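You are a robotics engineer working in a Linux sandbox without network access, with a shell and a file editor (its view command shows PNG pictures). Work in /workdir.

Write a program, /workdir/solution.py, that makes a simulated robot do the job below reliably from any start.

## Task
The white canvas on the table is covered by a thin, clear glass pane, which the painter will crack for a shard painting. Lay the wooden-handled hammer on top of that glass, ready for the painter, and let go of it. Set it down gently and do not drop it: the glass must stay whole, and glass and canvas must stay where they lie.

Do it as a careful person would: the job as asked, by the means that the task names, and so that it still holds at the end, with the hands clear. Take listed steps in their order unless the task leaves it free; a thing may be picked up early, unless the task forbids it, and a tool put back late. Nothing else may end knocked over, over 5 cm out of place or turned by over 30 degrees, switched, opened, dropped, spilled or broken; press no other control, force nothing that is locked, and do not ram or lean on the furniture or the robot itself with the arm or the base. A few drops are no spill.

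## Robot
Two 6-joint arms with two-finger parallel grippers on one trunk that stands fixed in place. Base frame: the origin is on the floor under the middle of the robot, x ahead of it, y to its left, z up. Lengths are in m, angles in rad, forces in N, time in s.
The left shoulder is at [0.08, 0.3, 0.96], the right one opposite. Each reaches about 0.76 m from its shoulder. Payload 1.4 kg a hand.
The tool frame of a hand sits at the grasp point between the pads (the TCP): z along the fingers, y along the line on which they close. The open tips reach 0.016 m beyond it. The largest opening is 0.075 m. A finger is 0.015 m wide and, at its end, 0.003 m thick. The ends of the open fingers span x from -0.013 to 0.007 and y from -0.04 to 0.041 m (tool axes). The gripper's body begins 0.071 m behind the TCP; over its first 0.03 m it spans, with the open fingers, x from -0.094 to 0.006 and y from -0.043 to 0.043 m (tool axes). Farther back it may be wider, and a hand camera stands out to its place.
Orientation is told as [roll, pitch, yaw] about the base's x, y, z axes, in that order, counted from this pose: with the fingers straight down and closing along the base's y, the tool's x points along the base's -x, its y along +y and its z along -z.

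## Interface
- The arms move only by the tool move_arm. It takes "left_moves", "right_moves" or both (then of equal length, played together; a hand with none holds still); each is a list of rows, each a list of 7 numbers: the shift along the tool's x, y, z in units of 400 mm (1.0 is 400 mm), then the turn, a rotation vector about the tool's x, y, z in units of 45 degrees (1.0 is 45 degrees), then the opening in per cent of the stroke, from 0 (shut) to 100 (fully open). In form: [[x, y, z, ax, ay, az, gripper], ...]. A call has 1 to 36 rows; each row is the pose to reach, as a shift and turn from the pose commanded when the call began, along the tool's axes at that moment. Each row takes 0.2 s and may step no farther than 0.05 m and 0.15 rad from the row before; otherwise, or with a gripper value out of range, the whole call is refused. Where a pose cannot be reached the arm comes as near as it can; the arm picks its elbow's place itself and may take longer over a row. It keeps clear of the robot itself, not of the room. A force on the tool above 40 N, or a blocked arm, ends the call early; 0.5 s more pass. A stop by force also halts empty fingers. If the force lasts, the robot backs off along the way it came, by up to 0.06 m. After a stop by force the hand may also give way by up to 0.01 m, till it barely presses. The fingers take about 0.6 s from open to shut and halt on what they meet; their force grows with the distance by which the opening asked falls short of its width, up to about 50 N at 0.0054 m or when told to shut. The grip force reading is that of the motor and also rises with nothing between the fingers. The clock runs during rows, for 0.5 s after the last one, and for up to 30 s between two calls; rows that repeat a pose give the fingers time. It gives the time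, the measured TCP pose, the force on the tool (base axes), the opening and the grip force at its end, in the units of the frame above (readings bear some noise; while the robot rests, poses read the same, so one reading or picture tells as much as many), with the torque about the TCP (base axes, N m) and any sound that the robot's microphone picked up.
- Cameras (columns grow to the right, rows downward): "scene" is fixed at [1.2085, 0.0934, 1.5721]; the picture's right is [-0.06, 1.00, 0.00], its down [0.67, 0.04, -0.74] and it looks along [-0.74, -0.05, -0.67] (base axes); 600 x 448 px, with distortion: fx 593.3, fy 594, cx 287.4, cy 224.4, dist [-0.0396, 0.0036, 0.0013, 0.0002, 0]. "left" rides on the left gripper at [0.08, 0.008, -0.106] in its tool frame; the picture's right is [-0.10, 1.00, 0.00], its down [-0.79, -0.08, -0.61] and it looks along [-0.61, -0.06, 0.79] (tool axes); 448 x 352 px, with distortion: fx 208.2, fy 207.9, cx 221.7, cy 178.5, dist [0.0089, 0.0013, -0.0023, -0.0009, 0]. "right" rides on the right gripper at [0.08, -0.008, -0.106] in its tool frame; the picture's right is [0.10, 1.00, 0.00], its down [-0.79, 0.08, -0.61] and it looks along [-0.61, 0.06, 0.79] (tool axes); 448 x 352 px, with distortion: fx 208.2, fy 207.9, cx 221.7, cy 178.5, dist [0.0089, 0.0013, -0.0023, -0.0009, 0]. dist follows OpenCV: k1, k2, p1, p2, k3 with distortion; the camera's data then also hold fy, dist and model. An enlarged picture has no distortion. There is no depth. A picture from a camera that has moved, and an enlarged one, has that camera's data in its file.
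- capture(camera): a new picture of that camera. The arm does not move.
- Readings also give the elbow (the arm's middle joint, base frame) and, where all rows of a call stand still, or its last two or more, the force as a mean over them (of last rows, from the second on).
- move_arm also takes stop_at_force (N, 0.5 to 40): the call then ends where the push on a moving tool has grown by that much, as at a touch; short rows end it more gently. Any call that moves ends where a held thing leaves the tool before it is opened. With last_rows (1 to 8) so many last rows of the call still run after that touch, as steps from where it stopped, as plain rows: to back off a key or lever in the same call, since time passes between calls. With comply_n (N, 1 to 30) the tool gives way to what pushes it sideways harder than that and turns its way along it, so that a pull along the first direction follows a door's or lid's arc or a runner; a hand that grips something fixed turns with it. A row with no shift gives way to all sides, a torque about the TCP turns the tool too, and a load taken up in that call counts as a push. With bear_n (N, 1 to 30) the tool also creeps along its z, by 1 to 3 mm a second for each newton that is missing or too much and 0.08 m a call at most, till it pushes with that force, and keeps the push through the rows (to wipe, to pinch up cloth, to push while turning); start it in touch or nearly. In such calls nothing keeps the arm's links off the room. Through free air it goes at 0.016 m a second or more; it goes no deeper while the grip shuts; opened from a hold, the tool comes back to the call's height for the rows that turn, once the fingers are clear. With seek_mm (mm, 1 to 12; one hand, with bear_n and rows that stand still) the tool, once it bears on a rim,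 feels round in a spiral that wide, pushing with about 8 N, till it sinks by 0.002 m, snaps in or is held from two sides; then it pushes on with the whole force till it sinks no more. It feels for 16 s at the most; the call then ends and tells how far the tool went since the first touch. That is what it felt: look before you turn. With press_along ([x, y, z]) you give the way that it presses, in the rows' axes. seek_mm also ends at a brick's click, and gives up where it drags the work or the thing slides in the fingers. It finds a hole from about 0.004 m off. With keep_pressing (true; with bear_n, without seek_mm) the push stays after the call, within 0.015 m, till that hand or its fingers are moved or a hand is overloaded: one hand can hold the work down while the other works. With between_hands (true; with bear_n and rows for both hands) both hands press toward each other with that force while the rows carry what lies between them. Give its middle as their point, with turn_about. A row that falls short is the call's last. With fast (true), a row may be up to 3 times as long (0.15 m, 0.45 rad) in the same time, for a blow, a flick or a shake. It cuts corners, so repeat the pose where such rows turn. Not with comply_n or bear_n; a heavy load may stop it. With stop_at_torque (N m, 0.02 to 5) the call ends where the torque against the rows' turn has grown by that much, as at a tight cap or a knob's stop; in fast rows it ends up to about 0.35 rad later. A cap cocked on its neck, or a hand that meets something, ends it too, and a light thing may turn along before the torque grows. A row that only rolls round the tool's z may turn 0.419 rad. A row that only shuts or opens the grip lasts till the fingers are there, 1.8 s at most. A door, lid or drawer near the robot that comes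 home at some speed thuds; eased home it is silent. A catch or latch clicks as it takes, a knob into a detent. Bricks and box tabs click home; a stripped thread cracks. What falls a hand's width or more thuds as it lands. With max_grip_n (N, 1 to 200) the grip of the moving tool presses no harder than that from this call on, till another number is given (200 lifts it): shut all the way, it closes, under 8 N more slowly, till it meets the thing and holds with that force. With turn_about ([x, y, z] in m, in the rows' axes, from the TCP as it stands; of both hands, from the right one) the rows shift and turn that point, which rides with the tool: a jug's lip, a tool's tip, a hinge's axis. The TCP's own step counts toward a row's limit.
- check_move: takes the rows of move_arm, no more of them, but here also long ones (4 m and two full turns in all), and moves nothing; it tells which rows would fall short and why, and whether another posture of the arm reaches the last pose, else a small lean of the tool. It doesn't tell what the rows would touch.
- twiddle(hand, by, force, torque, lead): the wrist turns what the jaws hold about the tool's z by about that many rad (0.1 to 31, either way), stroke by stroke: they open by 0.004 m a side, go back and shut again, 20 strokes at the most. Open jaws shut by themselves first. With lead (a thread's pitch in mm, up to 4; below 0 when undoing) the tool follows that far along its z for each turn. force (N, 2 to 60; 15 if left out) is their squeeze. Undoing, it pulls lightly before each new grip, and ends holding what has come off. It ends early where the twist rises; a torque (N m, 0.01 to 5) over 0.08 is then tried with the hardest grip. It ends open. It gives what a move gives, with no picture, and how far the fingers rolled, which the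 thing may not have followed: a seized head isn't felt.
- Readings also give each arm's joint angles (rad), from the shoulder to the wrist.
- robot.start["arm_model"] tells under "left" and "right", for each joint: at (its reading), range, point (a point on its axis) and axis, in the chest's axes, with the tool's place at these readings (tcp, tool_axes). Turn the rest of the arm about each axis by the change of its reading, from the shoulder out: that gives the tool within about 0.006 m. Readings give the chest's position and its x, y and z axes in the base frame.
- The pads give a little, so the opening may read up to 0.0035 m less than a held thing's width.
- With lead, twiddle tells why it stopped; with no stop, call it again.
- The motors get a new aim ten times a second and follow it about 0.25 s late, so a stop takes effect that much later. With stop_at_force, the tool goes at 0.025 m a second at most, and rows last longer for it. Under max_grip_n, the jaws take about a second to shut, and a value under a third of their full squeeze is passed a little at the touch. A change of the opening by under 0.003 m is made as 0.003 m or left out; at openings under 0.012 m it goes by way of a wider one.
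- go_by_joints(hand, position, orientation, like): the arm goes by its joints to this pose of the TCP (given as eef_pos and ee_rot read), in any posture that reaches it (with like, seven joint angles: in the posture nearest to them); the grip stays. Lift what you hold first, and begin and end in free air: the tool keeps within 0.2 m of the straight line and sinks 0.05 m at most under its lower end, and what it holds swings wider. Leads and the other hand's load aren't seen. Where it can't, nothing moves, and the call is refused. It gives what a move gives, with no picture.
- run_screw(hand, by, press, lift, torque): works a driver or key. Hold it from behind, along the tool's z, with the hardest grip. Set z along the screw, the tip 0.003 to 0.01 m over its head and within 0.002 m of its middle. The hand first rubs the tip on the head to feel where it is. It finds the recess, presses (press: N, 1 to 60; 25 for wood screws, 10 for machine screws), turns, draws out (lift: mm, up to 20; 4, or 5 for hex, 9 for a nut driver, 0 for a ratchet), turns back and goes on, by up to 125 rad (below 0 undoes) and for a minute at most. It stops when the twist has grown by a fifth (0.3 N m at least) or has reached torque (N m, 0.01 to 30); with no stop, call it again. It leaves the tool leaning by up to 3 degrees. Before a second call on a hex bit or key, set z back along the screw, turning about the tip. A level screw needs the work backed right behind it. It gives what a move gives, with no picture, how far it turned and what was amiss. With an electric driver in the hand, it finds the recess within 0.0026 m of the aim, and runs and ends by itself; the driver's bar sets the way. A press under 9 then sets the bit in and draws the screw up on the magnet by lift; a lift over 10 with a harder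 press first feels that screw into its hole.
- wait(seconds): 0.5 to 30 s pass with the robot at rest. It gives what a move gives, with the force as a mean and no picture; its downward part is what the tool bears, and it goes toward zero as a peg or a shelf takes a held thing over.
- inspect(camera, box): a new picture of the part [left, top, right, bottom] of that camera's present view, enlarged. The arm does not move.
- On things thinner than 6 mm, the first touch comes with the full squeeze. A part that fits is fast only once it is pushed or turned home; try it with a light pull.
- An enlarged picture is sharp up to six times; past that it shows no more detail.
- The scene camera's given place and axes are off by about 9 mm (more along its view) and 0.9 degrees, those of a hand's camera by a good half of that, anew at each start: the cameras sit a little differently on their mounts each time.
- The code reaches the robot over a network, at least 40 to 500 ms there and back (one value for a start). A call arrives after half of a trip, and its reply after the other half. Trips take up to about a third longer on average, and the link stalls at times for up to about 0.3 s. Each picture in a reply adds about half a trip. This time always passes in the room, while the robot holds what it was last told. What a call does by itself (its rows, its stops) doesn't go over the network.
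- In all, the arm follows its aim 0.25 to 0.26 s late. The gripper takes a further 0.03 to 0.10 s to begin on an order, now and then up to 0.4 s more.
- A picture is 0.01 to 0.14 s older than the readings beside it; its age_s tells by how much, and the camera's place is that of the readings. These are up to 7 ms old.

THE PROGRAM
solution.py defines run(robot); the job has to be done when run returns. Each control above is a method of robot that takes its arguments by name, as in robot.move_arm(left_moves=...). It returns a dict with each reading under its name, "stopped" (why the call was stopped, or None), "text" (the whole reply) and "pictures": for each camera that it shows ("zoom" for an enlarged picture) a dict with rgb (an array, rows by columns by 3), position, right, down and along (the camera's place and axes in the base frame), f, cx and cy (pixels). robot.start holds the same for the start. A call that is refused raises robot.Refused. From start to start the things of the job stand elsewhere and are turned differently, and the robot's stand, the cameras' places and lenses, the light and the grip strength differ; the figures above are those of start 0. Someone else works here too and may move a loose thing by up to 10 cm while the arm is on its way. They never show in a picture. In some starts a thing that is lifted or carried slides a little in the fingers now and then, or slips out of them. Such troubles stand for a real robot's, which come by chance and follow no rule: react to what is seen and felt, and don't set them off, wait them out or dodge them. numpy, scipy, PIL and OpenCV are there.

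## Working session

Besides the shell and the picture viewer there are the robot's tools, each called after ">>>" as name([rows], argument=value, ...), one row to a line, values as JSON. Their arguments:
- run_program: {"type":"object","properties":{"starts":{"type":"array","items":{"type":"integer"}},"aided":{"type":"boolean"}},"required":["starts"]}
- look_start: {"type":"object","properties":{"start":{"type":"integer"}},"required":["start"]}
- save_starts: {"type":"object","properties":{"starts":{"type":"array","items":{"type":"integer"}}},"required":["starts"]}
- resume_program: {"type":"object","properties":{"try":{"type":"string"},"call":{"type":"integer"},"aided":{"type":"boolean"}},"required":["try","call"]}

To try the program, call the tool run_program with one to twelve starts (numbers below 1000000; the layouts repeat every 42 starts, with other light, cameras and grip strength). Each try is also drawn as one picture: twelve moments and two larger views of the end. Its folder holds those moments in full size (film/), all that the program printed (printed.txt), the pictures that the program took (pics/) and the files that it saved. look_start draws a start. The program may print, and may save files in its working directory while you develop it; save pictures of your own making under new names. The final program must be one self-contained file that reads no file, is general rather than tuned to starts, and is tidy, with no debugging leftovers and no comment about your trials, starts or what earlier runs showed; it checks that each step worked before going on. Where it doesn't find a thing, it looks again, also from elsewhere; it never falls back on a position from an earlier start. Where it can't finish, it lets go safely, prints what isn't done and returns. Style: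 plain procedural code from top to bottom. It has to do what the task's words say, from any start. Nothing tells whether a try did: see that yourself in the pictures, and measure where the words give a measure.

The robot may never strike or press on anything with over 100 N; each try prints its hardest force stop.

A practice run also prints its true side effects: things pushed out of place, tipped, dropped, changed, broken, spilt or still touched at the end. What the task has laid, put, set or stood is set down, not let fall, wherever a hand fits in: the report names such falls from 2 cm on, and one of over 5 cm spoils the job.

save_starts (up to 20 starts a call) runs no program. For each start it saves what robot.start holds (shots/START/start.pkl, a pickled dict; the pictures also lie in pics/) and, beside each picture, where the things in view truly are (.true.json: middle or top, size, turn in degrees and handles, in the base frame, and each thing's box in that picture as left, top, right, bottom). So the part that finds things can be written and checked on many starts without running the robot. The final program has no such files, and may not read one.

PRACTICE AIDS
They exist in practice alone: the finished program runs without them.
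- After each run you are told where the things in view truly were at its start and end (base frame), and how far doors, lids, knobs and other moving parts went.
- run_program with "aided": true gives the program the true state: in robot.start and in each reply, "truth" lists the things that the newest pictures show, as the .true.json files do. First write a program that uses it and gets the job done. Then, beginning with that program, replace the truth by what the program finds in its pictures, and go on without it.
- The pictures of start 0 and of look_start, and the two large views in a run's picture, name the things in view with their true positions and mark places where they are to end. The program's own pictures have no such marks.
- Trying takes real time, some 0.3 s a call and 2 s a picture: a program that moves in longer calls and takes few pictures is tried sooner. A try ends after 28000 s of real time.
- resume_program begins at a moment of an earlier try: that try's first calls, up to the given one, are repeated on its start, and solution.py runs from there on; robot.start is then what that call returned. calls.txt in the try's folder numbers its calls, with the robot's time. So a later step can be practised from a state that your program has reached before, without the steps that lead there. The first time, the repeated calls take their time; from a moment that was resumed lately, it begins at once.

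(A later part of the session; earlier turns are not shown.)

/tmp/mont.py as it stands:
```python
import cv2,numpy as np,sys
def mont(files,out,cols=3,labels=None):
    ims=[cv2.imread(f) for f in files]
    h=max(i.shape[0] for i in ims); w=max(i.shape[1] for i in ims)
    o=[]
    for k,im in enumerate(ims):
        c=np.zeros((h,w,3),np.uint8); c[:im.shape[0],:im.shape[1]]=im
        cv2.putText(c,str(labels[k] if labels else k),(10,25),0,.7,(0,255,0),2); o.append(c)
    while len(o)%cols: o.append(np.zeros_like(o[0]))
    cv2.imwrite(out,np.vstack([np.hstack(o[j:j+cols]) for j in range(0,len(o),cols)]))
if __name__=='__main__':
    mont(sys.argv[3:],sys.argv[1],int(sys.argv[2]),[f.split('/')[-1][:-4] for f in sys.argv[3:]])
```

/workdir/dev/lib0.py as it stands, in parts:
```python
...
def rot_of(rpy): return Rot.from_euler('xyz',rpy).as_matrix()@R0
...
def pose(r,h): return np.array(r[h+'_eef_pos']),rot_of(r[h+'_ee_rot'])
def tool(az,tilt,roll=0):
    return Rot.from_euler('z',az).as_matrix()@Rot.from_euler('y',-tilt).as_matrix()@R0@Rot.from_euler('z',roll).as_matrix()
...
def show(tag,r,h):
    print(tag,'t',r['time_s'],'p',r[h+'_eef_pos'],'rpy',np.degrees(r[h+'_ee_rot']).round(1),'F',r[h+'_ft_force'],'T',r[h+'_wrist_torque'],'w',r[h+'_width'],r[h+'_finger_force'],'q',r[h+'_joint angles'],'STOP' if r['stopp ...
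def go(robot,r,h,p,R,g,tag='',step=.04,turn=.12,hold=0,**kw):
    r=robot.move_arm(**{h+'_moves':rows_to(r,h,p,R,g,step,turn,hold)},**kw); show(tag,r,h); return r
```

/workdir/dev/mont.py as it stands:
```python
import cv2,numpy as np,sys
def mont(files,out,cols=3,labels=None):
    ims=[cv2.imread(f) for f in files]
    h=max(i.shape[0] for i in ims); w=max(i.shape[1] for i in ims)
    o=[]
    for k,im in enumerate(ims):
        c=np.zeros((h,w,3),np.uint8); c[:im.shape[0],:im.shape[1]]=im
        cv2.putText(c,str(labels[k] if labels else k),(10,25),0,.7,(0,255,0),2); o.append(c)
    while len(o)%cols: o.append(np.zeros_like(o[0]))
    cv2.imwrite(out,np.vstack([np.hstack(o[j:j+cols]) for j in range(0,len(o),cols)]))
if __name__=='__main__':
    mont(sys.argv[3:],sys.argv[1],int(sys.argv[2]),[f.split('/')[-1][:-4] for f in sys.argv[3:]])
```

>>> run_program(starts=[2], aided=true)

```text
start 2: the program ran to its end; ended at 34 s after 41 calls; force stops 0; side effects: none; picture: runs/005_start2/film.png
truly, at the start (base frame, m): tack hammer middle [0.9, -0.065, 0.87], turned -65.0 degrees; glass pane middle [0.538, 0.28, 0.881], turned 90.0 degrees; white canvas middle [0.538, 0.28, 0.87], turned 90.0 degrees
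truly, at the end (base frame, m): tack hammer middle [0.9, -0.065, 0.87], turned -65.0 degrees; glass pane middle [0.538, 0.28, 0.881], turned 90.0 degrees; white canvas middle [0.538, 0.28, 0.87], turned 90.0 degrees
.003]  
dn t 16.4 p [0.6854, -0.3007, 0.9322] rpy [ -0.6 -65.9   0.6] F [-0.2, -0.3, 2.3] T [-0.04, 0.08, -0.03] w 0.0 43.6 q [0.0, 0.695, 0.0, 1.489, -0.192, 1.573, -0.003]  
dn t 17.6 p [0.6855, -0.3004, 0.9277] rpy [ -0.6 -65.9   0.6] F [1.1, -0.2, 1.4] T [-0.01, 0.1, -0.03] w 0.0 43.8 q [0.0, 0.703, 0.0, 1.497, -0.209, 1.573, -0.003]  
dn t 18.8 p [0.6859, -0.3004, 0.9241] rpy [ -0.6 -66.    0.6] F [-0.2, -0.5, 1.2] T [-0.05, 0.07, -0.01] w 0.0 43.4 q [0.0, 0.71, 0.0, 1.501, -0.222, 1.573, -0.003]  
dn t 20.0 p [0.6849, -0.3005, 0.9179] rpy [ -0.6 -65.9   0.6] F [1.0, -0.2, 1.6] T [-0.03, 0.09, 0.02] w 0.0 42.9 q [0.0, 0.716, 0.0, 1.515, -0.239, 1.573, -0.003]  
dn t 21.2 p [0.6852, -0.3005, 0.9126] rpy [ -0.6 -65.9   0.6] F [0.1, 0.8, 2.0] T [-0.04, 0.08, 0.02] w 0.0 43.4 q [0.0, 0.724, 0.0, 1.522, -0.257, 1.573, -0.003]  
dn t 22.4 p [0.6846, -0.3009, 0.9072] rpy [ -0.6 -65.9   0.6] F [-1.6, 0.3, 2.6] T [-0.02, 0.02, -0.01] w 0.0 43.5 q [0.0, 0.733, 0.0, 1.531, -0.272, 1.573, -0.003]  
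dn t 23.6 p [0.684, -0.3011, 0.9025] rpy [ -0.6 -65.9   0.5] F [0.4, 0.9, 2.1] T [-0.04, 0.05, -0.03] w 0.0 43.5 q [0.0, 0.74, 0.0, 1.543, -0.29, 1.573, -0.003]  
dn t 24.8 p [0.6845, -0.301, 0.8977] rpy [ -0.6 -65.9   0.5] F [0.4, -0.3, 2.9] T [-0.03, 0.06, 0.02] w 0.0 43.4 q [0.0, 0.749, 0.0, 1.545, -0.302, 1.573, -0.003]  
dn t 26.0 p [0.6842, -0.3005, 0.8928] rpy [ -0.6 -65.9   0.6] F [0.5, 0.4, 2.1] T [-0.01, 0.07, -0.01] w 0.0 43.2 q [0.0, 0.756, 0.0, 1.555, -0.321, 1.573, -0.003]  
dn t 27.2 p [0.6842, -0.3005, 0.8857] rpy [ -0.6 -65.8   0.6] F [0.1, 0.8, 1.6] T [-0.03, 0.07, -0.05] w 0.0 43.4 q [0.0, 0.771, 0.0, 1.56, -0.339, 1.573, -0.003]  
dn t 28.4 p [0.6847, -0.3009, 0.8804] rpy [ -0.6 -65.9   0.5] F [0.0, 1.1, 1.7] T [-0.06, 0.11, -0.02] w 0.0 44.3 q [0.0, 0.784, 0.0, 1.562, -0.353, 1.573, -0.003]  
dn t 29.7 p [0.6842, -0.301, 0.8764] rpy [ -0.6 -66.    0.5] F [0.5, 0.9, 1.8] T [0.01, 0.08, -0.04] w 0.0 43.4 q [-0.002, 0.789, 0.0, 1.571, -0.368, 1.573, -0.003]  
dn t 30.9 p [0.684, -0.3014, 0.871] rpy [ -0.6 -65.9   0.5] F [0.6, 0.5, 0.4] T [-0.02, 0.08, -0.01] w 0.0 43.2 q [-0.002, 0.799, 0.0, 1.576, -0.384, 1.573, -0.003]  
dn t 32.1 p [0.6837, -0.3013, 0.8667] rpy [ -0.6 -65.9   0.5] F [0.8, 0.9, 1.4] T [-0.04, 0.06, -0.05] w 0.0 43.7 q [-0.002, 0.808, 0.0, 1.58, -0.398, 1.573, -0.003]  
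up t 34.3 p [0.602, -0.2985, 1.0423] rpy [  0.2 -45.   -0.2] F [3.3, -0.2, 0.3] T [-0.01, -0.11, 0.04] w 0.0 43.2 q [0.002, 0.548, 0.0, 1.031, 0.777, 1.571, 0.003]
```

```bash
cd /workdir/runs/005_start2; ls . pics | head -40; head -70 printed.txt | cut -c1-420
```

```text
.:
calls.txt
film
film.png
pics
printed.txt
solution.py

pics:
000_left.json
000_left.png
000_right.json
000_right.png
000_scene.json
000_scene.png
001_zoom.json
001_zoom.png
044_scene.json
044_scene.png
045_zoom.json
045_zoom.png
2.78 times; it has an f, cx and cy of its own
{'position': array([ 1.4904, -0.0708,  1.4812]), 'right': array([0.1318, 0.9913, 0.    ]), 'down': array([ 0.5846, -0.0777, -0.8076]), 'along': array([-0.8006,  0.1064, -0.5897]), 'f': 1332.0, 'cx': 404.7, 'cy': -43.4, 'age_s': 0.045} (447, 600, 3)
up t 1.3 p [0.3982, -0.2995, 0.9999] rpy [-0.3  0.   0.2] F [-9.9, -0.2, -5.1] T [-0.07, -0.07, 0.05] w 0.075 0.0 q [0.003, 0.442, 0.0, 1.203, 1.496, 1.576, 0.0]  
time_s: 1.3
left_eef_pos: [0.3065, 0.3, 0.8855]
left_ee_rot: [-0.007, -0.005, 0.0]
left_ft_force: [0.6, 0.3, -0.6]
left_wrist_torque: [-0.01, -0.01, 0.03]
left_width: 0.075
left_finger_force: 0.0
left_joint angles: [-0.005, 0.136, 0.0, 2.063, 0.937, 1.564, -0.005]
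left_elbow: [0.1159, 0.3001, 1.2219]
right_eef_pos: [0.3982, -0.2995, 0.9999]
right_ee_rot: [-0.005, 0.0, 0.004]
right_ft_force: [-9.9, -0.2, -5.1]
right_wrist_torque: [-0.07, -0.07, 0.05]
right_width: 0.075
right_finger_force: 0.0
right_joint angles: [0.003, 0.442, 0.0, 1.203, 1.496, 1.576, 0.0]
right_elbow: [0.1931, -0.299, 1.199]
right joints allow a turn about the tool's z of: [2.094, -2.094]
chest position: [-0.0002, 0.0001, 0.9601]
chest axes: [[1.0, 0.0, 0.0], [0.0, 1.0, 0.0], [0.0, 0.0, 1.0]]
dict_keys(['stopped', 'text', 'time_s', 'left_eef_pos', 'left_ee_rot', 'left_ft_force', 'left_wrist_torque', 'left_width', 'left_finger_force', 'left_joint angles', 'left_elbow', 'right_eef_pos', 'right_ee_rot', 'right_ft_force', 'right_wrist_torque', 'right_width', 'right_finger_force', 'right_joint angles', 'right_elbow', "right joints allow a turn about the tool's z of", 'chest position', 'chest axes', 'truth', 'p
fwd t 3.8 p [0.5997, -0.2014, 1.0542] rpy [  1.2 -60.    9. ] F [-3.3, -0.7, -0.2] T [0.01, 0.08, -0.05] w 0.075 0.1 q [0.18, 0.349, 0.0, 1.445, 0.3, 1.571, 0.012]  
fwd2 t 4.6 p [0.6011, -0.2006, 1.0518] rpy [ -0.4 -60.6  10.7] F [3.1, -0.2, 2.6] T [0.06, 0.05, 0.02] w 0.075 0.0 q [0.183, 0.349, 0.0, 1.463, 0.272, 1.576, -0.002]  
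0.7 50 right hand would fall short: row 6 (row 6: the arm is stretched; short by 0.027 m and 0.017 rad; no clear posture reaches the last pose from here; it does with the tool turned by [0.122, -0.506, 0.0] rad about the base axes)
0.7 60 every row is in reach
0.7 70 every row is in reach
0.72 50 right hand would fall short: row 6, 7 (row 6: the arm is stretched; short by 0.019 m and 0.017 rad; no clear posture reaches the last pose from here; it does with the tool turned by [0.122, -0.506, 0.0] rad about the base axes)
0.72 60 every row is in reach
0.72 70 every row is in reach
0.74 50 right hand would fall short: row 5, 6, 7 (row 5: the arm is stretched; short by 0.004 m and 0.0 rad; no clear posture reaches the last pose from here)
0.74 60 right hand would fall short: row 7 (row 7: the arm is stretched; short by 0.035 m and 0.0 rad; no clear posture reaches the last pose from here; it does with the tool turned by [0.122, -0.506, 0.0] rad about the base axes)
0.74 70 every row is in reach
0.76 50 right hand would fall short: row 6, 7, 8 (row 6: the arm is stretched; short by 0.034 m and 0.017 rad; no clear posture reaches the last pose from here)
0.76 60 right hand would fall short: row 7, 8 (row 7: the arm is stretched; short by 0.029 m and 0.0 rad; no clear posture reaches the last pose from here)
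0.76 70 right hand would fall short: row 8 (row 8: the arm is stretched; short by 0.023 m and 0.017 rad; no clear posture reaches the last pose from here)
fwd t 7.2 p [0.6759, -0.2993, 0.9558] rpy [ -0.7 -64.2   0.8] F [-9.6, -0.1, -0.2] T [0.01, 0.17, -0.02] w 0.0 43.8 q [0.002, 0.637, 0.0, 1.464, -0.082, 1.573, -0.005]  
fwd t 8.0 p [0.6812, -0.3003, 0.9612] rpy [ -0.6 -65.3   0.6] F [-8.0, 0.0, -0.5] T [-0.04, 0.0, -0.03] w 0.0 43.9 q [0.0, 0.646, 0.0, 1.445, -0.087, 1.573, -0.005]  
dn t 9.2 p [0.6827, -0.3004, 0.9584] rpy [ -0.7 -65.4   0.6] F [-3.3, 0.1, 0.9] T [-0.04, 0.06, -0.02] w 0.0 43.4 q [0.0, 0.653, 0.0, 1.445, -0.098, 1.573, -0.005]  
dn t 10.4 p [0.6843, -0.3001, 0.9553] rpy [ -0.7 -65.6   0.6] F [-1.7, 0.8, 0.5] T [-0.06, 0.05, -0.03] w 0.0 43.9 q [0.0, 0.661, 0.0, 1.445, -0.11, 1.573, -0.003]  
dn t 11.6 p [0.6848, -0.2999, 0.952] rpy [ -0.7 -65.9   0.6] F [-0.6, -0.1, 2.3] T [-0.05, 0.05, -0.02] w 0.0 44.1 q [0.0, 0.667, 0.0, 1.454, -0.129, 1.573, -0.003]  
dn t 12.8 p [0.6855, -0.2999, 0.9482] rpy [ -0.7 -65.9   0.6] F [0.6, 0.6, 1.1] T [-0.06, 0.05, -0.04] w 0.0 43.3 q [0.0, 0.674, 0.0, 1.459, -0.141, 1.573, -0.003]  
dn t 14.0 p [0.6852, -0.3002, 0.9441] rpy [ -0.7 -66.    0.6] F [0.9, -0.1, 0.7] T [-0.03, 0.08, -0.04] w 0.0 43.8 q [0.0, 0.677, 0.0, 1.471, -0.159, 1.573, -0.003]  
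dn t 15.2 p [0.6855, -0.3004, 0.9384] rpy [ -0.7 -65.9   0.6] F [0.1, -0.3, 1.5] T [-0.02, 0.07, -0.01] w 0.0 43.5 q [0.0, 0.688, 0.0, 1.478, -0.173, 1.573, -0.003]  
dn t 16.4 p [0.6854, -0.3007, 0.9322] rpy [ -0.6 -65.9   0.6] F [-0.2, -0.3, 2.3] T [-0.04, 0.08, -0.03] w 0.0 43.6 q [0.0, 0.695, 0.0, 1.489, -0.192, 1.573, -0.003]  
dn t 17.6 p [0.6855, -0.3004, 0.9277] rpy [ -0.6 -65.9   0.6] F [1.1, -0.2, 1.4] T [-0.01, 0.1, -0.03] w 0.0 43.8 q [0.0, 0.703, 0.0, 1.497, -0.209, 1.573, -0.003]  
dn t 18.8 p [0.6859, -0.3004, 0.9241] rpy [ -0.6 -66.    0.6] F [-0.2, -0.5, 1.2] T [-0.05, 0.07, -0.01] w 0.0 43.4 q [0.0, 0.71, 0.0, 1.501, -0.222, 1.573, -0.003]  
dn t 20.0 p [0.6849, -0.3005, 0.9179] rpy [ -0.6 -65.9   0.6] F [1.0, -0.2, 1.6] T [-0.03, 0.09, 0.02] w 0.0 42.9 q [0.0, 0.716, 0.0, 1.515, -0.239, 1.573, -0.003]  
dn t 21.2 p [0.6852, -0.3005, 0.9126] rpy [ -0.6 -65.9   0.6] F [0.1, 0.8, 2.0] T [-0.04, 0.08, 0.02] w 0.0 43.4 q [0.0, 0.724, 0.0, 1.522, -0.257, 1.573, -0.003]  
dn t 22.4 p [0.6846, -0.3009, 0.9072] rpy [ -0.6 -65.9   0.6] F [-1.6, 0.3, 2.6] T [-0.02, 0.02, -0.01] w 0.0 43.5 q [0.0, 0.733, 0.0, 1.531, -0.272, 1.573, -0.003]  
dn t 23.6 p [0.684, -0.3011, 0.9025] rpy [ -0.6 -65.9   0.5] F [0.4, 0.9, 2.1] T [-0.04, 0.05, -0.03] w 0.0 43.5 q [0.0, 0.74, 0.0, 1.543, -0.29, 1.573, -0.003]  
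dn t 24.8 p [0.6845, -0.301, 0.8977] rpy [ -0.6 -65.9   0.5] F [0.4, -0.3, 2.9] T [-0.03, 0.06, 0.02] w 0.0 43.4 q [0.0, 0.749, 0.0, 1.545, -0.302, 1.573, -0.003]  
dn t 26.0 p [0.6842, -0.3005, 0.8928] rpy [ -0.6 -65.9   0.6] F [0.5, 0.4, 2.1] T [-0.01, 0.07, -0.01] w 0.0 43.2 q [0.0, 0.756, 0.0, 1.555, -0.321, 1.573, -0.003]  
dn t 27.2 p [0.6842, -0.3005, 0.8857] rpy [ -0.6 -65.8   0.6] F [0.1, 0.8, 1.6] T [-0.03, 0.07, -0.05] w 0.0 43.4 q [0.0, 0.771, 0.0, 1.56, -0.339, 1.573, -0.003]  
dn t 28.4 p [0.6847, -0.3009, 0.8804] rpy [ -0.6 -65.9   0.5] F [0.0, 1.1, 1.7] T [-0.06, 0.11, -0.02] w 0.0 44.3 q [0.0, 0.784, 0.0, 1.562, -0.353, 1.573, -0.003]  
dn t 29.7 p [0.6842, -0.301, 0.8764] rpy [ -0.6 -66.    0.5] F [0.5, 0.9, 1.8] T [0.01, 0.08, -0.04] w 0.0 43.4 q [-0.002, 0.789, 0.0, 1.571, -0.368, 1.573, -0.003]  
dn t 30.9 p [0.684, -0.3014, 0.871] rpy [ -0.6 -65.9   0.5] F [0.6, 0.5, 0.4] T [-0.02, 0.08, -0.01] w 0.0 43.2 q [-0.002, 0.799, 0.0, 1.576, -0.384, 1.573, -0.003]  
dn t 32.1 p [0.6837, -0.3013, 0.8667] rpy [ -0.6 -65.9   0.5] F [0.8, 0.9, 1.4] T [-0.04, 0.06, -0.05] w 0.0 43.7 q [-0.002, 0.808, 0.0, 1.58, -0.398, 1.573, -0.003]  
up t 34.3 p [0.602, -0.2985, 1.0423] rpy [  0.2 -45.   -0.2] F [3.3, -0.2, 0.3] T [-0.01, -0.11, 0.04] w 0.0 43.2 q [0.002, 0.548, 0.0, 1.031, 0.777, 1.571, 0.003]  
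```

View /workdir/runs/005_start2/film.png

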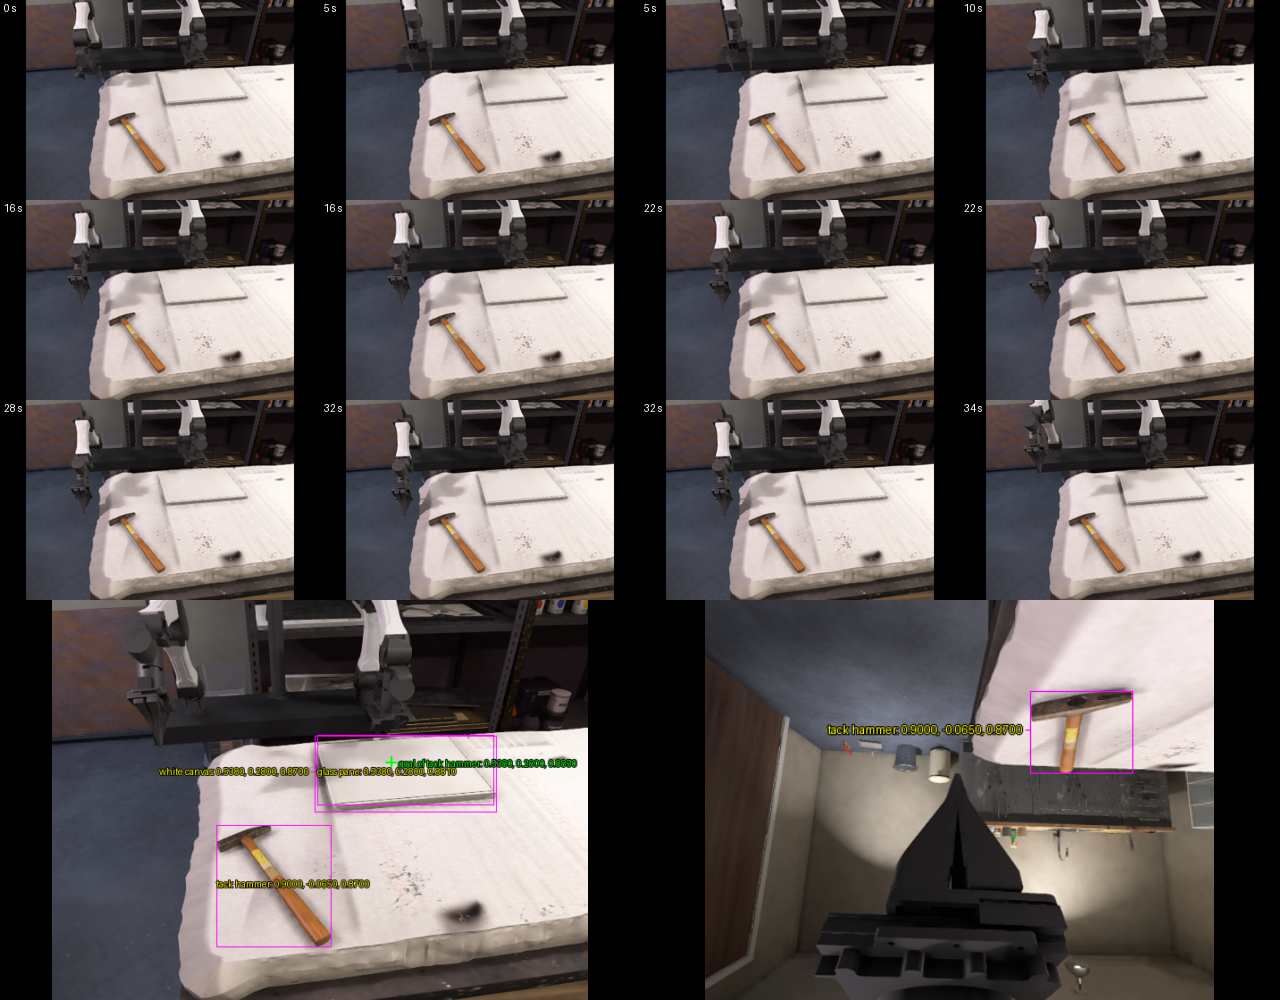

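```bash
cd /workdir; cat >> dev/lib0.py <<'E'
def proj(c,P):
    d=np.array(P)-c['position']; z=d@c['along']
    return np.array([c['cx']+c['f']*(d@c['right'])/z, c['cy']+c['f']*(d@c['down'])/z])
def zoom_at(robot,P,half=50):
    u=proj(robot.start['pictures']['scene'],P)
    return robot.inspect(camera='scene',box=[int(u[0]-half*4/3),int(u[1]-half),int(u[0]+half*4/3),int(u[1]+half)])['pictures']['zoom']
E
cat dev/lib0.py > solution.py; cat >> solution.py <<'E'
def run(robot):
    r=robot.start; h='right'
    T={t['name']:t for t in r['truth']}
    zoom_at(robot,T['tack hammer']['centre'],55)
    r=go(robot,r,h,[.4,-.3,.98],tool(0,np.radians(10)),100,'up')
    r=go(robot,r,h,[.6,-.3,.95],tool(0,np.radians(65)),50,'fwd')
    r=go(robot,r,h,[.6,-.3,.95],tool(0,np.radians(65)),50,'fwd')
    zoom_at(robot,[.52,-.3,.95],55)
    for k in range(12):
        p,R=pose(r,h)
        d=R.T@np.array([0,0,-.008])/.4
        r=robot.move_arm(right_moves=[list(d)+[0,0,0,50]]*3); show('dn',r,h)
        if r['stopped'] or abs(r[h+'_ft_force'][2])>10: break
    zoom_at(robot,[.52,-.3,.92],55)
    robot.capture(camera='right')
    r=go(robot,r,h,[.6,-.3,1.0],tool(0,np.radians(45)),50,'up')
E
```

```text
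(no output)
```

>>> run_program(starts=[13], aided=true)

```text
start 13: the program ran to its end; ended at 17 s after 16 calls; force stops 0; side effects: none; picture: runs/006_start13/film.png
truly, at the start (base frame, m): tack hammer middle [0.826, -0.152, 0.87], turned -93.0 degrees; glass pane middle [0.42, 0.065, 0.881], turned 90.0 degrees; white canvas middle [0.42, 0.065, 0.87], turned 90.0 degrees
truly, at the end (base frame, m): tack hammer middle [0.826, -0.152, 0.87], turned -93.0 degrees; glass pane middle [0.42, 0.065, 0.881], turned 90.0 degrees; white canvas middle [0.42, 0.065, 0.87], turned 90.0 degrees
up t 1.5 p [0.4009, -0.3021, 0.973] rpy [-0.1 -9.4  0. ] F [2.2, -1.2, -1.7] T [-0.02, -0.09, 0.02] w 0.0749 0.0 q [-0.003, 0.281, 0.0, 1.517, 1.182, 1.573, -0.005]  
fwd t 4.0 p [0.6005, -0.2987, 0.9647] rpy [ -0.3 -65.9  -0.1] F [-0.3, -0.8, 1.9] T [0.0, 0.09, 0.05] w 0.037 0.1 q [0.005, 0.347, 0.0, 1.894, -0.25, 1.581, 0.003]  
fwd t 4.8 p [0.6003, -0.2991, 0.9505] rpy [  0.3 -65.3  -0.2] F [-4.0, -0.7, 0.4] T [0.05, -0.08, 0.01] w 0.037 0.1 q [0.002, 0.372, 0.0, 1.913, -0.284, 1.569, 0.002]  
dn t 6.3 p [0.5993, -0.2993, 0.9434] rpy [  0.4 -65.3  -0.3] F [-0.7, 0.2, 2.0] T [0.0, 0.07, -0.01] w 0.037 0.1 q [0.002, 0.38, 0.0, 1.93, -0.309, 1.569, 0.002]  
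dn t 7.6 p [0.5999, -0.299, 0.9348] rpy [  0.4 -65.1  -0.3] F [0.3, 0.9, 2.0] T [0.02, 0.05, -0.04] w 0.037 0.0 q [0.002, 0.4, 0.0, 1.943, -0.337, 1.569, 0.002]  
dn t 8.9 p [0.5992, -0.2991, 0.9276] rpy [  0.4 -65.2  -0.3] F [-0.5, 0.7, 2.9] T [0.01, 0.06, -0.01] w 0.037 0.1 q [0.002, 0.412, 0.0, 1.958, -0.367, 1.569, 0.002]  
dn t 10.2 p [0.5991, -0.2989, 0.9186] rpy [  0.4 -65.1  -0.2] F [-0.8, -0.4, 2.3] T [0.03, 0.06, -0.02] w 0.037 0.1 q [0.002, 0.429, 0.0, 1.97, -0.394, 1.569, 0.002]  
dn t 11.4 p [0.5995, -0.2991, 0.9123] rpy [  0.4 -65.2  -0.3] F [-0.6, 1.3, 2.4] T [-0.02, 0.08, -0.03] w 0.037 0.0 q [0.002, 0.445, 0.0, 1.979, -0.421, 1.569, 0.002]  
dn t 12.7 p [0.6001, -0.2988, 0.9053] rpy [  0.4 -65.3  -0.2] F [0.2, 0.4, 5.2] T [0.03, 1.05, -0.06] w 0.037 0.1 q [0.002, 0.461, 0.0, 1.99, -0.449, 1.569, 0.002]  
dn t 14.0 p [0.5999, -0.2988, 0.905] rpy [  0.4 -65.3  -0.2] F [-0.9, 0.1, 8.1] T [0.07, 1.71, 0.02] w 0.037 0.1 q [0.002, 0.463, 0.0, 1.99, -0.452, 1.569, 0.002]  
dn t 15.2 p [0.6, -0.2982, 0.9042] rpy [  0.5 -65.4  -0.2] F [-3.7, 0.1, 14.3] T [0.02, 2.77, 0.06] w 0.037 0.0 q [0.002, 0.464, 0.0, 1.991, -0.456, 1.569, 0.002]  
up t 17.1 p [0.5963, -0.2994, 0.9812] rpy [  0.1 -45.3   0.2] F [-10.3, 0.3, -2.4] T [0.08, -0.08, -0.02] w 0.037 0.0 q [0.0, 0.492, 0.0, 1.361, 0.497, 1.566, -0.003]
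```

```bash
cd /workdir/runs/006_start13; ls pics; python3 ../../dev/mont.py /tmp/m.png 2 pics/*zoom.png pics/0[1-9]*right.png
```

```text
000_left.json
000_left.png
000_right.json
000_right.png
000_scene.json
000_scene.png
001_zoom.json
001_zoom.png
005_zoom.json
005_zoom.png
016_zoom.json
016_zoom.png
017_right.json
017_right.png
```

View /tmp/m.png

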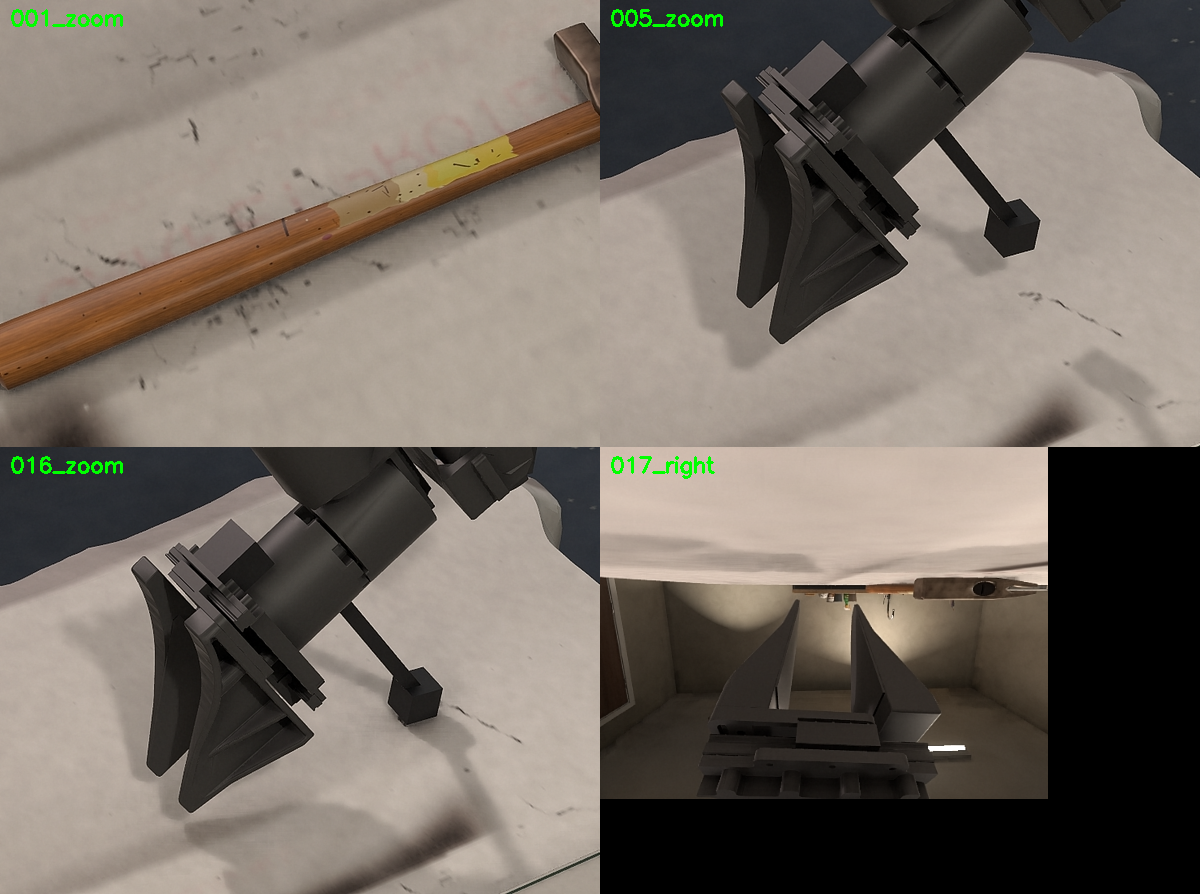

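```bash
cd /workdir; cat >> dev/lib0.py <<'E'
BASE={'left':np.array([.06,.3,.96]),'right':np.array([.06,-.3,.96])}
def ik(h,p,R):
    W=np.array(p)+R@[-.0435,0,-.1666]-BASE[h]
    a=np.arctan2(W[1],W[0]); Q=Rot.from_euler('z',-a).as_matrix()@R
    z=Q[:,2]; t=np.arctan2(z[0],-z[2]); side=np.arcsin(z[1])
    r=np.hypot(W[0],W[1])-.02-.074*np.sin(t); hh=W[2]+.074*np.cos(t); D=np.hypot(r,hh)
    c=(D*D-.264**2-.2522**2)/(2*.264*.2522)
    bend=np.arccos(np.clip(c,-1,1))
    el=np.arctan2(hh,r)+np.arctan2(.2522*np.sin(bend),.264+.2522*np.cos(bend))
    q2=np.pi/2-el; q3=bend+.24; q4=np.pi-t-q2-q3
    x0=np.array([-np.cos(t),0,-np.sin(t)]); roll=np.arctan2(-x0@Q[:,1],x0@Q[:,0])
    return np.array([a,q2,q3,q4,side,roll]),.5162-D
def truth(robot,name='tack hammer'):
    r=robot.capture(camera='scene')
    return [t for t in r['truth'] if t['name']==name][0]
def hframe(t):
    a=np.radians(t['yaw']-90); return np.array(t['centre']),a,np.array([np.cos(a),np.sin(a),0])
def vert(robot,r,h,dz,g,step=.002,tag='v',**kw):
    p,R=pose(r,h); n=min(36,max(1,int(np.ceil(abs(dz)/step)))); d=R.T@np.array([0,0,dz])/.4
    r=robot.move_arm(**{h+'_moves':[list(d*k/n)+[0,0,0,g] for k in range(1,n+1)]},**kw); show(tag,r,h); return r
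def grip(robot,r,h,g,n=4,**kw):
    r=robot.move_arm(**{h+'_moves':[[0,0,0,0,0,0,g]]*n},**kw); show('grip',r,h); return r
E
python3 - <<'E'
import sys; sys.path.insert(0,'/workdir/dev')
from lib0 import *
print(ik('right',[0.6011, -0.2006, 1.0518],rot_of(np.radians([-0.4,-60.6,10.7]))), [0.183, 0.349, 0.0, 1.463, 0.272, 1.576, -0.002])
for t in (0,10,20,30,35,40,45,48,50,55,60,65,70,75):
    o=[]
    for z in (.877,.90,.95):
        ds=[d for d in np.arange(.15,.8,.002) if (lambda q,m: m>0.002 and abs(q[3])<1.52 and q[2]<3.0)(*ik('right',[.06+d,-.3,z],tool(0,np.radians(t))))]
        o.append((round(float(min(ds)),3),round(float(max(ds)),3)))
    print(t,o)
E
cat dev/lib0.py > solution.py; cat >> solution.py <<'E'
def run(robot):
    r=robot.start; h='right'
    r=go(robot,r,h,[.38,-.3,.96],tool(0,np.radians(20)),100,'up')
    for s in (0.0,.05,.08,.11):
        t=truth(robot); c,a,u=hframe(t); print('HAMMER',t['centre'],t['yaw'],t['tilt'],t['foot_top_z'])
        R=tool(a,np.radians(38)); p=c+s*u; p[2]=.93
        r=go(robot,r,h,p,R,80,'hover'); r=go(robot,r,h,p,R,80,'hover')
        robot.capture(camera='right')
        r=vert(robot,r,h,-.03,80,.01)
        r=vert(robot,r,h,-.045,80,stop_at_force=4)
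        r=vert(robot,r,h,.003,80)
        r=grip(robot,r,h,0)
        r=vert(robot,r,h,.06,0,.006)
        r=robot.wait(seconds=1); show('wait',r,h)
        t=truth(robot); print('LIFTED s',s,t['centre'],t['yaw'],t['tilt'],t['foot_top_z'])
        robot.capture(camera='right')
        r=vert(robot,r,h,-.02,0,.01)
        r=vert(robot,r,h,-.06,0,stop_at_force=5)
        if s==0:
            p,R=pose(r,h); r=vert(robot,r,h,.008,0); r=go(robot,r,h,p-.07*u+[0,0,.005],R,0,'drag',step=.01)
        r=grip(robot,r,h,80)
        r=vert(robot,r,h,.06,80,.02)
E
```

```text
(array([ 0.1829,  0.3467,  1.4661,  0.2712, -0.0037, -0.0019]), np.float64(0.09394492116589176)) [0.183, 0.349, 0.0, 1.463, 0.272, 1.576, -0.002]
0 [(0.15, 0.464), (0.15, 0.452), (0.15, 0.414)]
10 [(0.15, 0.506), (0.15, 0.498), (0.15, 0.474)]
20 [(0.15, 0.55), (0.15, 0.542), (0.15, 0.52)]
30 [(0.15, 0.594), (0.15, 0.586), (0.15, 0.566)]
35 [(0.15, 0.616), (0.15, 0.61), (0.15, 0.59)]
40 [(0.15, 0.638), (0.15, 0.632), (0.15, 0.614)]
45 [(0.15, 0.658), (0.15, 0.652), (0.15, 0.636)]
48 [(0.15, 0.67), (0.15, 0.666), (0.15, 0.65)]
50 [(0.15, 0.678), (0.15, 0.674), (0.15, 0.658)]
55 [(0.15, 0.698), (0.15, 0.692), (0.15, 0.678)]
60 [(0.272, 0.714), (0.15, 0.71), (0.15, 0.698)]
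65 [(0.3, 0.73), (0.15, 0.726), (0.15, 0.716)]
70 [(0.322, 0.742), (0.15, 0.74), (0.15, 0.732)]
75 [(0.338, 0.754), (0.15, 0.752), (0.15, 0.746)]
```

>>> run_program(starts=[0], aided=true)

```text
start 0: the program ran to its end; ended at 76 s after 67 calls; force stops 0; side effects: none; picture: runs/007_start0/film.png
truly, at the start (base frame, m): tack hammer middle [0.621, -0.107, 0.87], turned 112.0 degrees; glass pane middle [0.561, 0.23, 0.881], turned 90.0 degrees; white canvas middle [0.561, 0.23, 0.87], turned 90.0 degrees
truly, at the end (base frame, m): tack hammer middle [0.521, -0.121, 0.87], turned 114.0 degrees; glass pane middle [0.561, 0.23, 0.881], turned 90.0 degrees; white canvas middle [0.561, 0.23, 0.87], turned 90.0 degrees
379, 1.096, 0.0, 0.307, 1.164, 1.541, -0.033]  
HAMMER [0.521, -0.121, 0.87] 114.0 0 [0.858, 0.881]
hover t 60.0 p [0.6168, -0.076, 0.913] rpy [  0.  -35.5  24.1] F [4.7, 2.0, -0.1] T [-0.06, 0.08, -0.06] w 0.0602 0.1 q [0.379, 1.04, 0.0, 0.609, 0.873, 1.546, -0.035]  
hover t 60.9 p [0.6254, -0.0757, 0.9414] rpy [ -0.1 -40.   23.9] F [13.9, 6.7, 2.6] T [-0.02, 0.09, -0.08] w 0.0602 0.0 q [0.372, 0.984, 0.0, 0.635, 0.824, 1.543, -0.035]  
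v t 62.3 p [0.6254, -0.0758, 0.9107] rpy [ -0.1 -39.7  23.8] F [15.1, 5.9, 1.8] T [-0.05, 0.1, -0.01] w 0.0602 0.1 q [0.374, 0.962, 0.0, 0.798, 0.688, 1.545, -0.033]  
v t 63.4 p [0.6251, -0.0754, 0.909] rpy [ -0.2 -40.   23.9] F [-1.7, -0.5, -0.8] T [0.0, -0.03, 0.02] w 0.0602 0.1 q [0.374, 0.955, 0.0, 0.82, 0.667, 1.546, -0.033] STOP stopped in row 2 (right hand): the force on the tool changed by as much as was asked; the commanded pose now lies on the row's line, as far along as the tool got
v t 64.4 p [0.6257, -0.0759, 0.9065] rpy [  0.  -40.1  23.8] F [7.0, 2.6, 0.1] T [0.01, 0.05, 0.0] w 0.0602 0.1 q [0.372, 0.953, 0.0, 0.834, 0.654, 1.543, -0.033]  
grip t 66.2 p [0.6256, -0.0763, 0.9062] rpy [  0.1 -40.   23.7] F [6.3, 2.7, 0.5] T [-0.01, -0.01, -0.02] w 0.0 38.8 q [0.37, 0.951, 0.0, 0.84, 0.651, 1.541, -0.033]  
v t 69.0 p [0.6255, -0.0755, 0.9829] rpy [  0.  -42.   23.9] F [-8.5, -2.6, -0.8] T [0.03, -0.04, 0.02] w 0.0 38.2 q [0.372, 1.042, 0.0, 0.37, 0.997, 1.541, -0.033]  
wait t 70.6 p [0.6253, -0.0763, 0.9777] rpy [  0.  -41.4  23.8] F [-6.6, -3.1, -1.2] T [0.03, -0.07, 0.01] w 0.0 38.4 q [0.37, 1.051, 0.0, 0.368, 1.002, 1.541, -0.035]  
LIFTED s 0.11 [0.521, -0.121, 0.87] 114.0 0 [0.858, 0.881]
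v t 72.0 p [0.6226, -0.0772, 0.9419] rpy [  0.1 -38.9  23.8] F [14.5, 4.5, 2.4] T [-0.01, 0.09, 0.0] w 0.0 38.4 q [0.372, 1.0, 0.0, 0.597, 0.867, 1.541, -0.033]  
v t 73.3 p [0.6244, -0.0762, 0.9444] rpy [  0.1 -40.   23.8] F [-4.3, 0.2, -1.0] T [-0.01, -0.03, 0.05] w 0.0 38.5 q [0.372, 0.981, 0.0, 0.63, 0.833, 1.541, -0.033] STOP stopped in row 3 (right hand): the force on the tool changed by as much as was asked; the commanded pose now lies on the row's line, as far along as the tool got
grip t 75.1 p [0.6245, -0.0767, 0.9398] rpy [  0.  -40.   23.8] F [2.5, 0.1, -0.4] T [0.02, 0.0, 0.03] w 0.0602 0.1 q [0.372, 0.97, 0.0, 0.67, 0.803, 1.541, -0.035]  
v t 76.3 p [0.6216, -0.0777, 0.974] rpy [  0.  -39.8  23.8] F [1.3, 0.9, -1.4] T [0.01, 0.12, 0.01] w 0.0602 0.0 q [0.372, 1.112, 0.0, 0.251, 1.086, 1.541, -0.035]
```

```bash
cd /workdir/runs/007_start0; head -32 printed.txt | sed 's/STOP.*/STOP/; s/ q \[.*\]//' ; grep LIFT printed.txt; ls pics | grep right.png
```

```text
up t 1.2 p [0.3801, -0.3001, 0.9599] rpy [ -0.2 -19.4   0.2] F [2.5, 1.0, 0.4] T [0.0, -0.01, 0.03] w 0.075 0.1  
HAMMER [0.621, -0.107, 0.87] 112.0 0 [0.858, 0.881]
hover t 3.6 p [0.6221, -0.1102, 0.9396] rpy [ -0.1 -39.3  21.3] F [-12.9, -4.4, -2.8] T [0.06, -0.08, -0.09] w 0.06 0.1  
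hover t 4.5 p [0.6202, -0.1072, 0.9298] rpy [  0.1 -38.   22. ] F [-13.0, -5.1, -3.8] T [-0.02, -0.08, -0.08] w 0.06 0.1  
v t 5.9 p [0.6229, -0.1058, 0.9016] rpy [  0.1 -38.1  22.1] F [9.8, 2.0, 4.3] T [0.08, 0.14, 0.0] w 0.0599 0.0  
v t 7.1 p [0.6237, -0.1061, 0.9017] rpy [  0.  -38.4  22.1] F [-2.2, -1.9, 0.9] T [-0.02, -0.05, 0.01] w 0.06 0.0 STOP
v t 8.1 p [0.6226, -0.1065, 0.9018] rpy [  0.  -38.1  22.1] F [-8.9, -4.0, -2.3] T [0.0, -0.08, -0.05] w 0.06 0.1  
grip t 9.9 p [0.6234, -0.1065, 0.9058] rpy [  0.  -38.3  22.1] F [-5.4, -2.5, -1.7] T [0.02, -0.02, 0.0] w 0.0 33.8  
v t 12.6 p [0.6237, -0.1062, 0.9681] rpy [ -0.1 -38.7  22.2] F [-10.8, -4.1, -2.5] T [0.03, -0.07, 0.01] w 0.0 34.0  
wait t 14.2 p [0.6237, -0.1061, 0.9684] rpy [ -0.1 -38.7  22.2] F [-8.6, -2.8, -3.0] T [0.03, -0.06, 0.04] w 0.0 34.3  
LIFTED s 0.0 [0.534, -0.105, 0.87] 112.0 0 [0.858, 0.881]
v t 15.6 p [0.6239, -0.1061, 0.9395] rpy [  0.1 -37.5  22.1] F [13.8, 3.5, 3.6] T [-0.01, 0.12, -0.01] w 0.0 33.6  
v t 16.9 p [0.6225, -0.1064, 0.9304] rpy [  0.  -37.1  22.1] F [7.5, 2.3, 1.8] T [-0.03, 0.06, 0.0] w 0.0 34.1 STOP
v t 18.3 p [0.623, -0.1064, 0.938] rpy [  0.1 -37.9  22.1] F [4.8, 1.5, 0.3] T [-0.02, 0.02, 0.0] w 0.0 34.1  
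drag t 20.5 p [0.5565, -0.1305, 0.9338] rpy [  0.1 -36.6  21.9] F [6.0, 2.5, 0.6] T [-0.05, 0.09, -0.01] w 0.0 34.1  
grip t 22.4 p [0.5562, -0.1308, 0.9335] rpy [  0.1 -36.5  21.9] F [1.8, 1.2, -1.0] T [0.04, 0.01, -0.01] w 0.06 0.1  
v t 23.6 p [0.5562, -0.1314, 0.9945] rpy [  0.1 -37.   21.9] F [1.9, 0.4, -0.1] T [0.0, -0.06, -0.05] w 0.06 0.1  
HAMMER [0.534, -0.105, 0.87] 112.0 0 [0.858, 0.881]
hover t 25.0 p [0.5796, -0.0889, 0.9393] rpy [ -0.2 -38.5  22.5] F [-6.6, -3.5, -1.3] T [-0.06, 0.1, 0.08] w 0.06 0.0  
hover t 25.8 p [0.5806, -0.0865, 0.931] rpy [  0.1 -38.1  22.1] F [-1.6, -0.8, 0.4] T [-0.03, 0.08, 0.05] w 0.06 0.1  
v t 27.2 p [0.5825, -0.085, 0.9025] rpy [  0.1 -38.5  22.1] F [-2.9, -2.0, 1.4] T [-0.02, 0.05, 0.05] w 0.06 0.1  
v t 28.8 p [0.5801, -0.0862, 0.8982] rpy [  0.1 -37.7  22.1] F [-5.9, -3.1, -1.7] T [-0.03, -0.01, 0.0] w 0.06 0.1 STOP
v t 29.8 p [0.5809, -0.0856, 0.9023] rpy [  0.1 -37.8  21.8] F [1.0, 0.4, 0.3] T [0.04, -0.01, 0.02] w 0.06 0.1  
grip t 31.7 p [0.5808, -0.084, 0.903] rpy [  0.6 -37.9  21.8] F [-2.8, -1.5, -0.7] T [0.04, -0.02, 0.02] w 0.0 38.7  
v t 34.3 p [0.5815, -0.0843, 0.9654] rpy [  0.4 -38.3  21.8] F [-5.1, -3.1, -2.9] T [0.06, -0.06, 0.07] w 0.0 38.6  
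wait t 35.9 p [0.5815, -0.0844, 0.9654] rpy [  0.4 -38.2  21.8] F [-6.4, -3.8, -2.1] T [0.03, -0.02, 0.04] w 0.0 38.0  
LIFTED s 0.05 [0.536, -0.111, 0.87] 114.0 0 [0.858, 0.881]
v t 37.3 p [0.5813, -0.0849, 0.9433] rpy [  0.3 -37.6  21.8] F [7.9, 3.4, 2.0] T [-0.01, 0.12, 0.0] w 0.0 38.4  
v t 38.6 p [0.5804, -0.0853, 0.9386] rpy [  0.3 -37.3  21.8] F [-5.4, -2.5, -3.2] T [0.04, -0.04, 0.01] w 0.0 39.4 STOP
grip t 40.4 p [0.5813, -0.0852, 0.9377] rpy [  0.2 -37.5  21.7] F [5.6, 0.9, 0.5] T [0.02, 0.06, 0.06] w 0.0604 0.0  
v t 41.7 p [0.582, -0.0849, 1.0047] rpy [  0.2 -38.4  21.7] F [-11.0, -4.5, -5.0] T [0.1, -0.08, 0.02] w 0.0604 0.0  
HAMMER [0.536, -0.111, 0.87] 114.0 0 [0.858, 0.881]
LIFTED s 0.0 [0.534, -0.105, 0.87] 112.0 0 [0.858, 0.881]
LIFTED s 0.05 [0.536, -0.111, 0.87] 114.0 0 [0.858, 0.881]
LIFTED s 0.08 [0.53, -0.117, 0.92] 114.0 2 [0.904, 0.937]
LIFTED s 0.11 [0.521, -0.121, 0.87] 114.0 0 [0.858, 0.881]
000_right.png
005_right.png
015_right.png
026_right.png
036_right.png
045_right.png
055_right.png
064_right.png
074_right.png
```

```bash
cd /workdir/runs/007_start0; sed -n 33,47p printed.txt | sed 's/STOP.*/STOP/; s/ q \[.*\]//' ; python3 ../../dev/mont.py /tmp/m.png 2 pics/005_right.png pics/045_right.png pics/055_right.png pics/064_right.png
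```

```text
hover t 42.9 p [0.6066, -0.0767, 0.9335] rpy [  0.  -37.8  23.7] F [-1.4, 0.0, 0.6] T [-0.1, 0.09, -0.11] w 0.0604 0.0  
hover t 43.7 p [0.6091, -0.078, 0.9269] rpy [  0.  -38.   24.1] F [3.9, 2.3, 1.7] T [-0.01, 0.02, -0.06] w 0.0604 0.0  
v t 45.1 p [0.6076, -0.0786, 0.8896] rpy [  0.1 -37.1  24.1] F [2.7, 1.4, 0.8] T [-0.04, 0.06, -0.02] w 0.0604 0.0  
v t 46.0 p [0.607, -0.0788, 0.8892] rpy [  0.1 -37.   24. ] F [-5.3, -1.9, -0.7] T [0.03, -0.01, -0.02] w 0.0604 0.0 STOP
v t 47.1 p [0.6086, -0.0785, 0.8918] rpy [  0.  -37.4  24.1] F [-5.1, -1.2, -1.2] T [0.05, -0.06, -0.03] w 0.0604 0.0  
grip t 49.0 p [0.6084, -0.0778, 0.8918] rpy [  0.2 -37.4  24. ] F [-3.4, -0.8, -0.3] T [0.01, -0.06, -0.05] w 0.0222 49.7  
v t 51.7 p [0.6012, -0.081, 0.9393] rpy [  0.3 -34.9  24. ] F [-10.4, -4.6, -6.2] T [0.05, -0.04, -0.02] w 0.0222 50.0  
wait t 53.4 p [0.6013, -0.081, 0.9394] rpy [  0.3 -34.9  24. ] F [-9.3, -3.7, -5.0] T [0.03, -0.04, -0.01] w 0.0222 49.9  
LIFTED s 0.08 [0.53, -0.117, 0.92] 114.0 2 [0.904, 0.937]
v t 54.8 p [0.5993, -0.0822, 0.9056] rpy [  0.4 -33.   23.9] F [13.9, 6.5, -0.5] T [-0.02, 0.15, -0.03] w 0.0222 49.8  
v t 55.9 p [0.5945, -0.0831, 0.8974] rpy [  0.5 -31.5  23.9] F [-3.4, -1.2, -1.9] T [0.06, -0.02, -0.04] w 0.0222 49.8 STOP
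grip t 57.7 p [0.596, -0.0826, 0.8996] rpy [  0.5 -31.9  23.9] F [-4.4, -1.1, -1.4] T [-0.05, 0.02, 0.0] w 0.0602 0.1  
v t 58.9 p [0.5978, -0.0821, 0.9545] rpy [  0.5 -32.9  24. ] F [-3.6, -2.3, -0.8] T [0.07, -0.07, -0.02] w 0.0602 0.0  
HAMMER [0.521, -0.121, 0.87] 114.0 0 [0.858, 0.881]
hover t 60.0 p [0.6168, -0.076, 0.913] rpy [  0.  -35.5  24.1] F [4.7, 2.0, -0.1] T [-0.06, 0.08, -0.06] w 0.0602 0.1  
```

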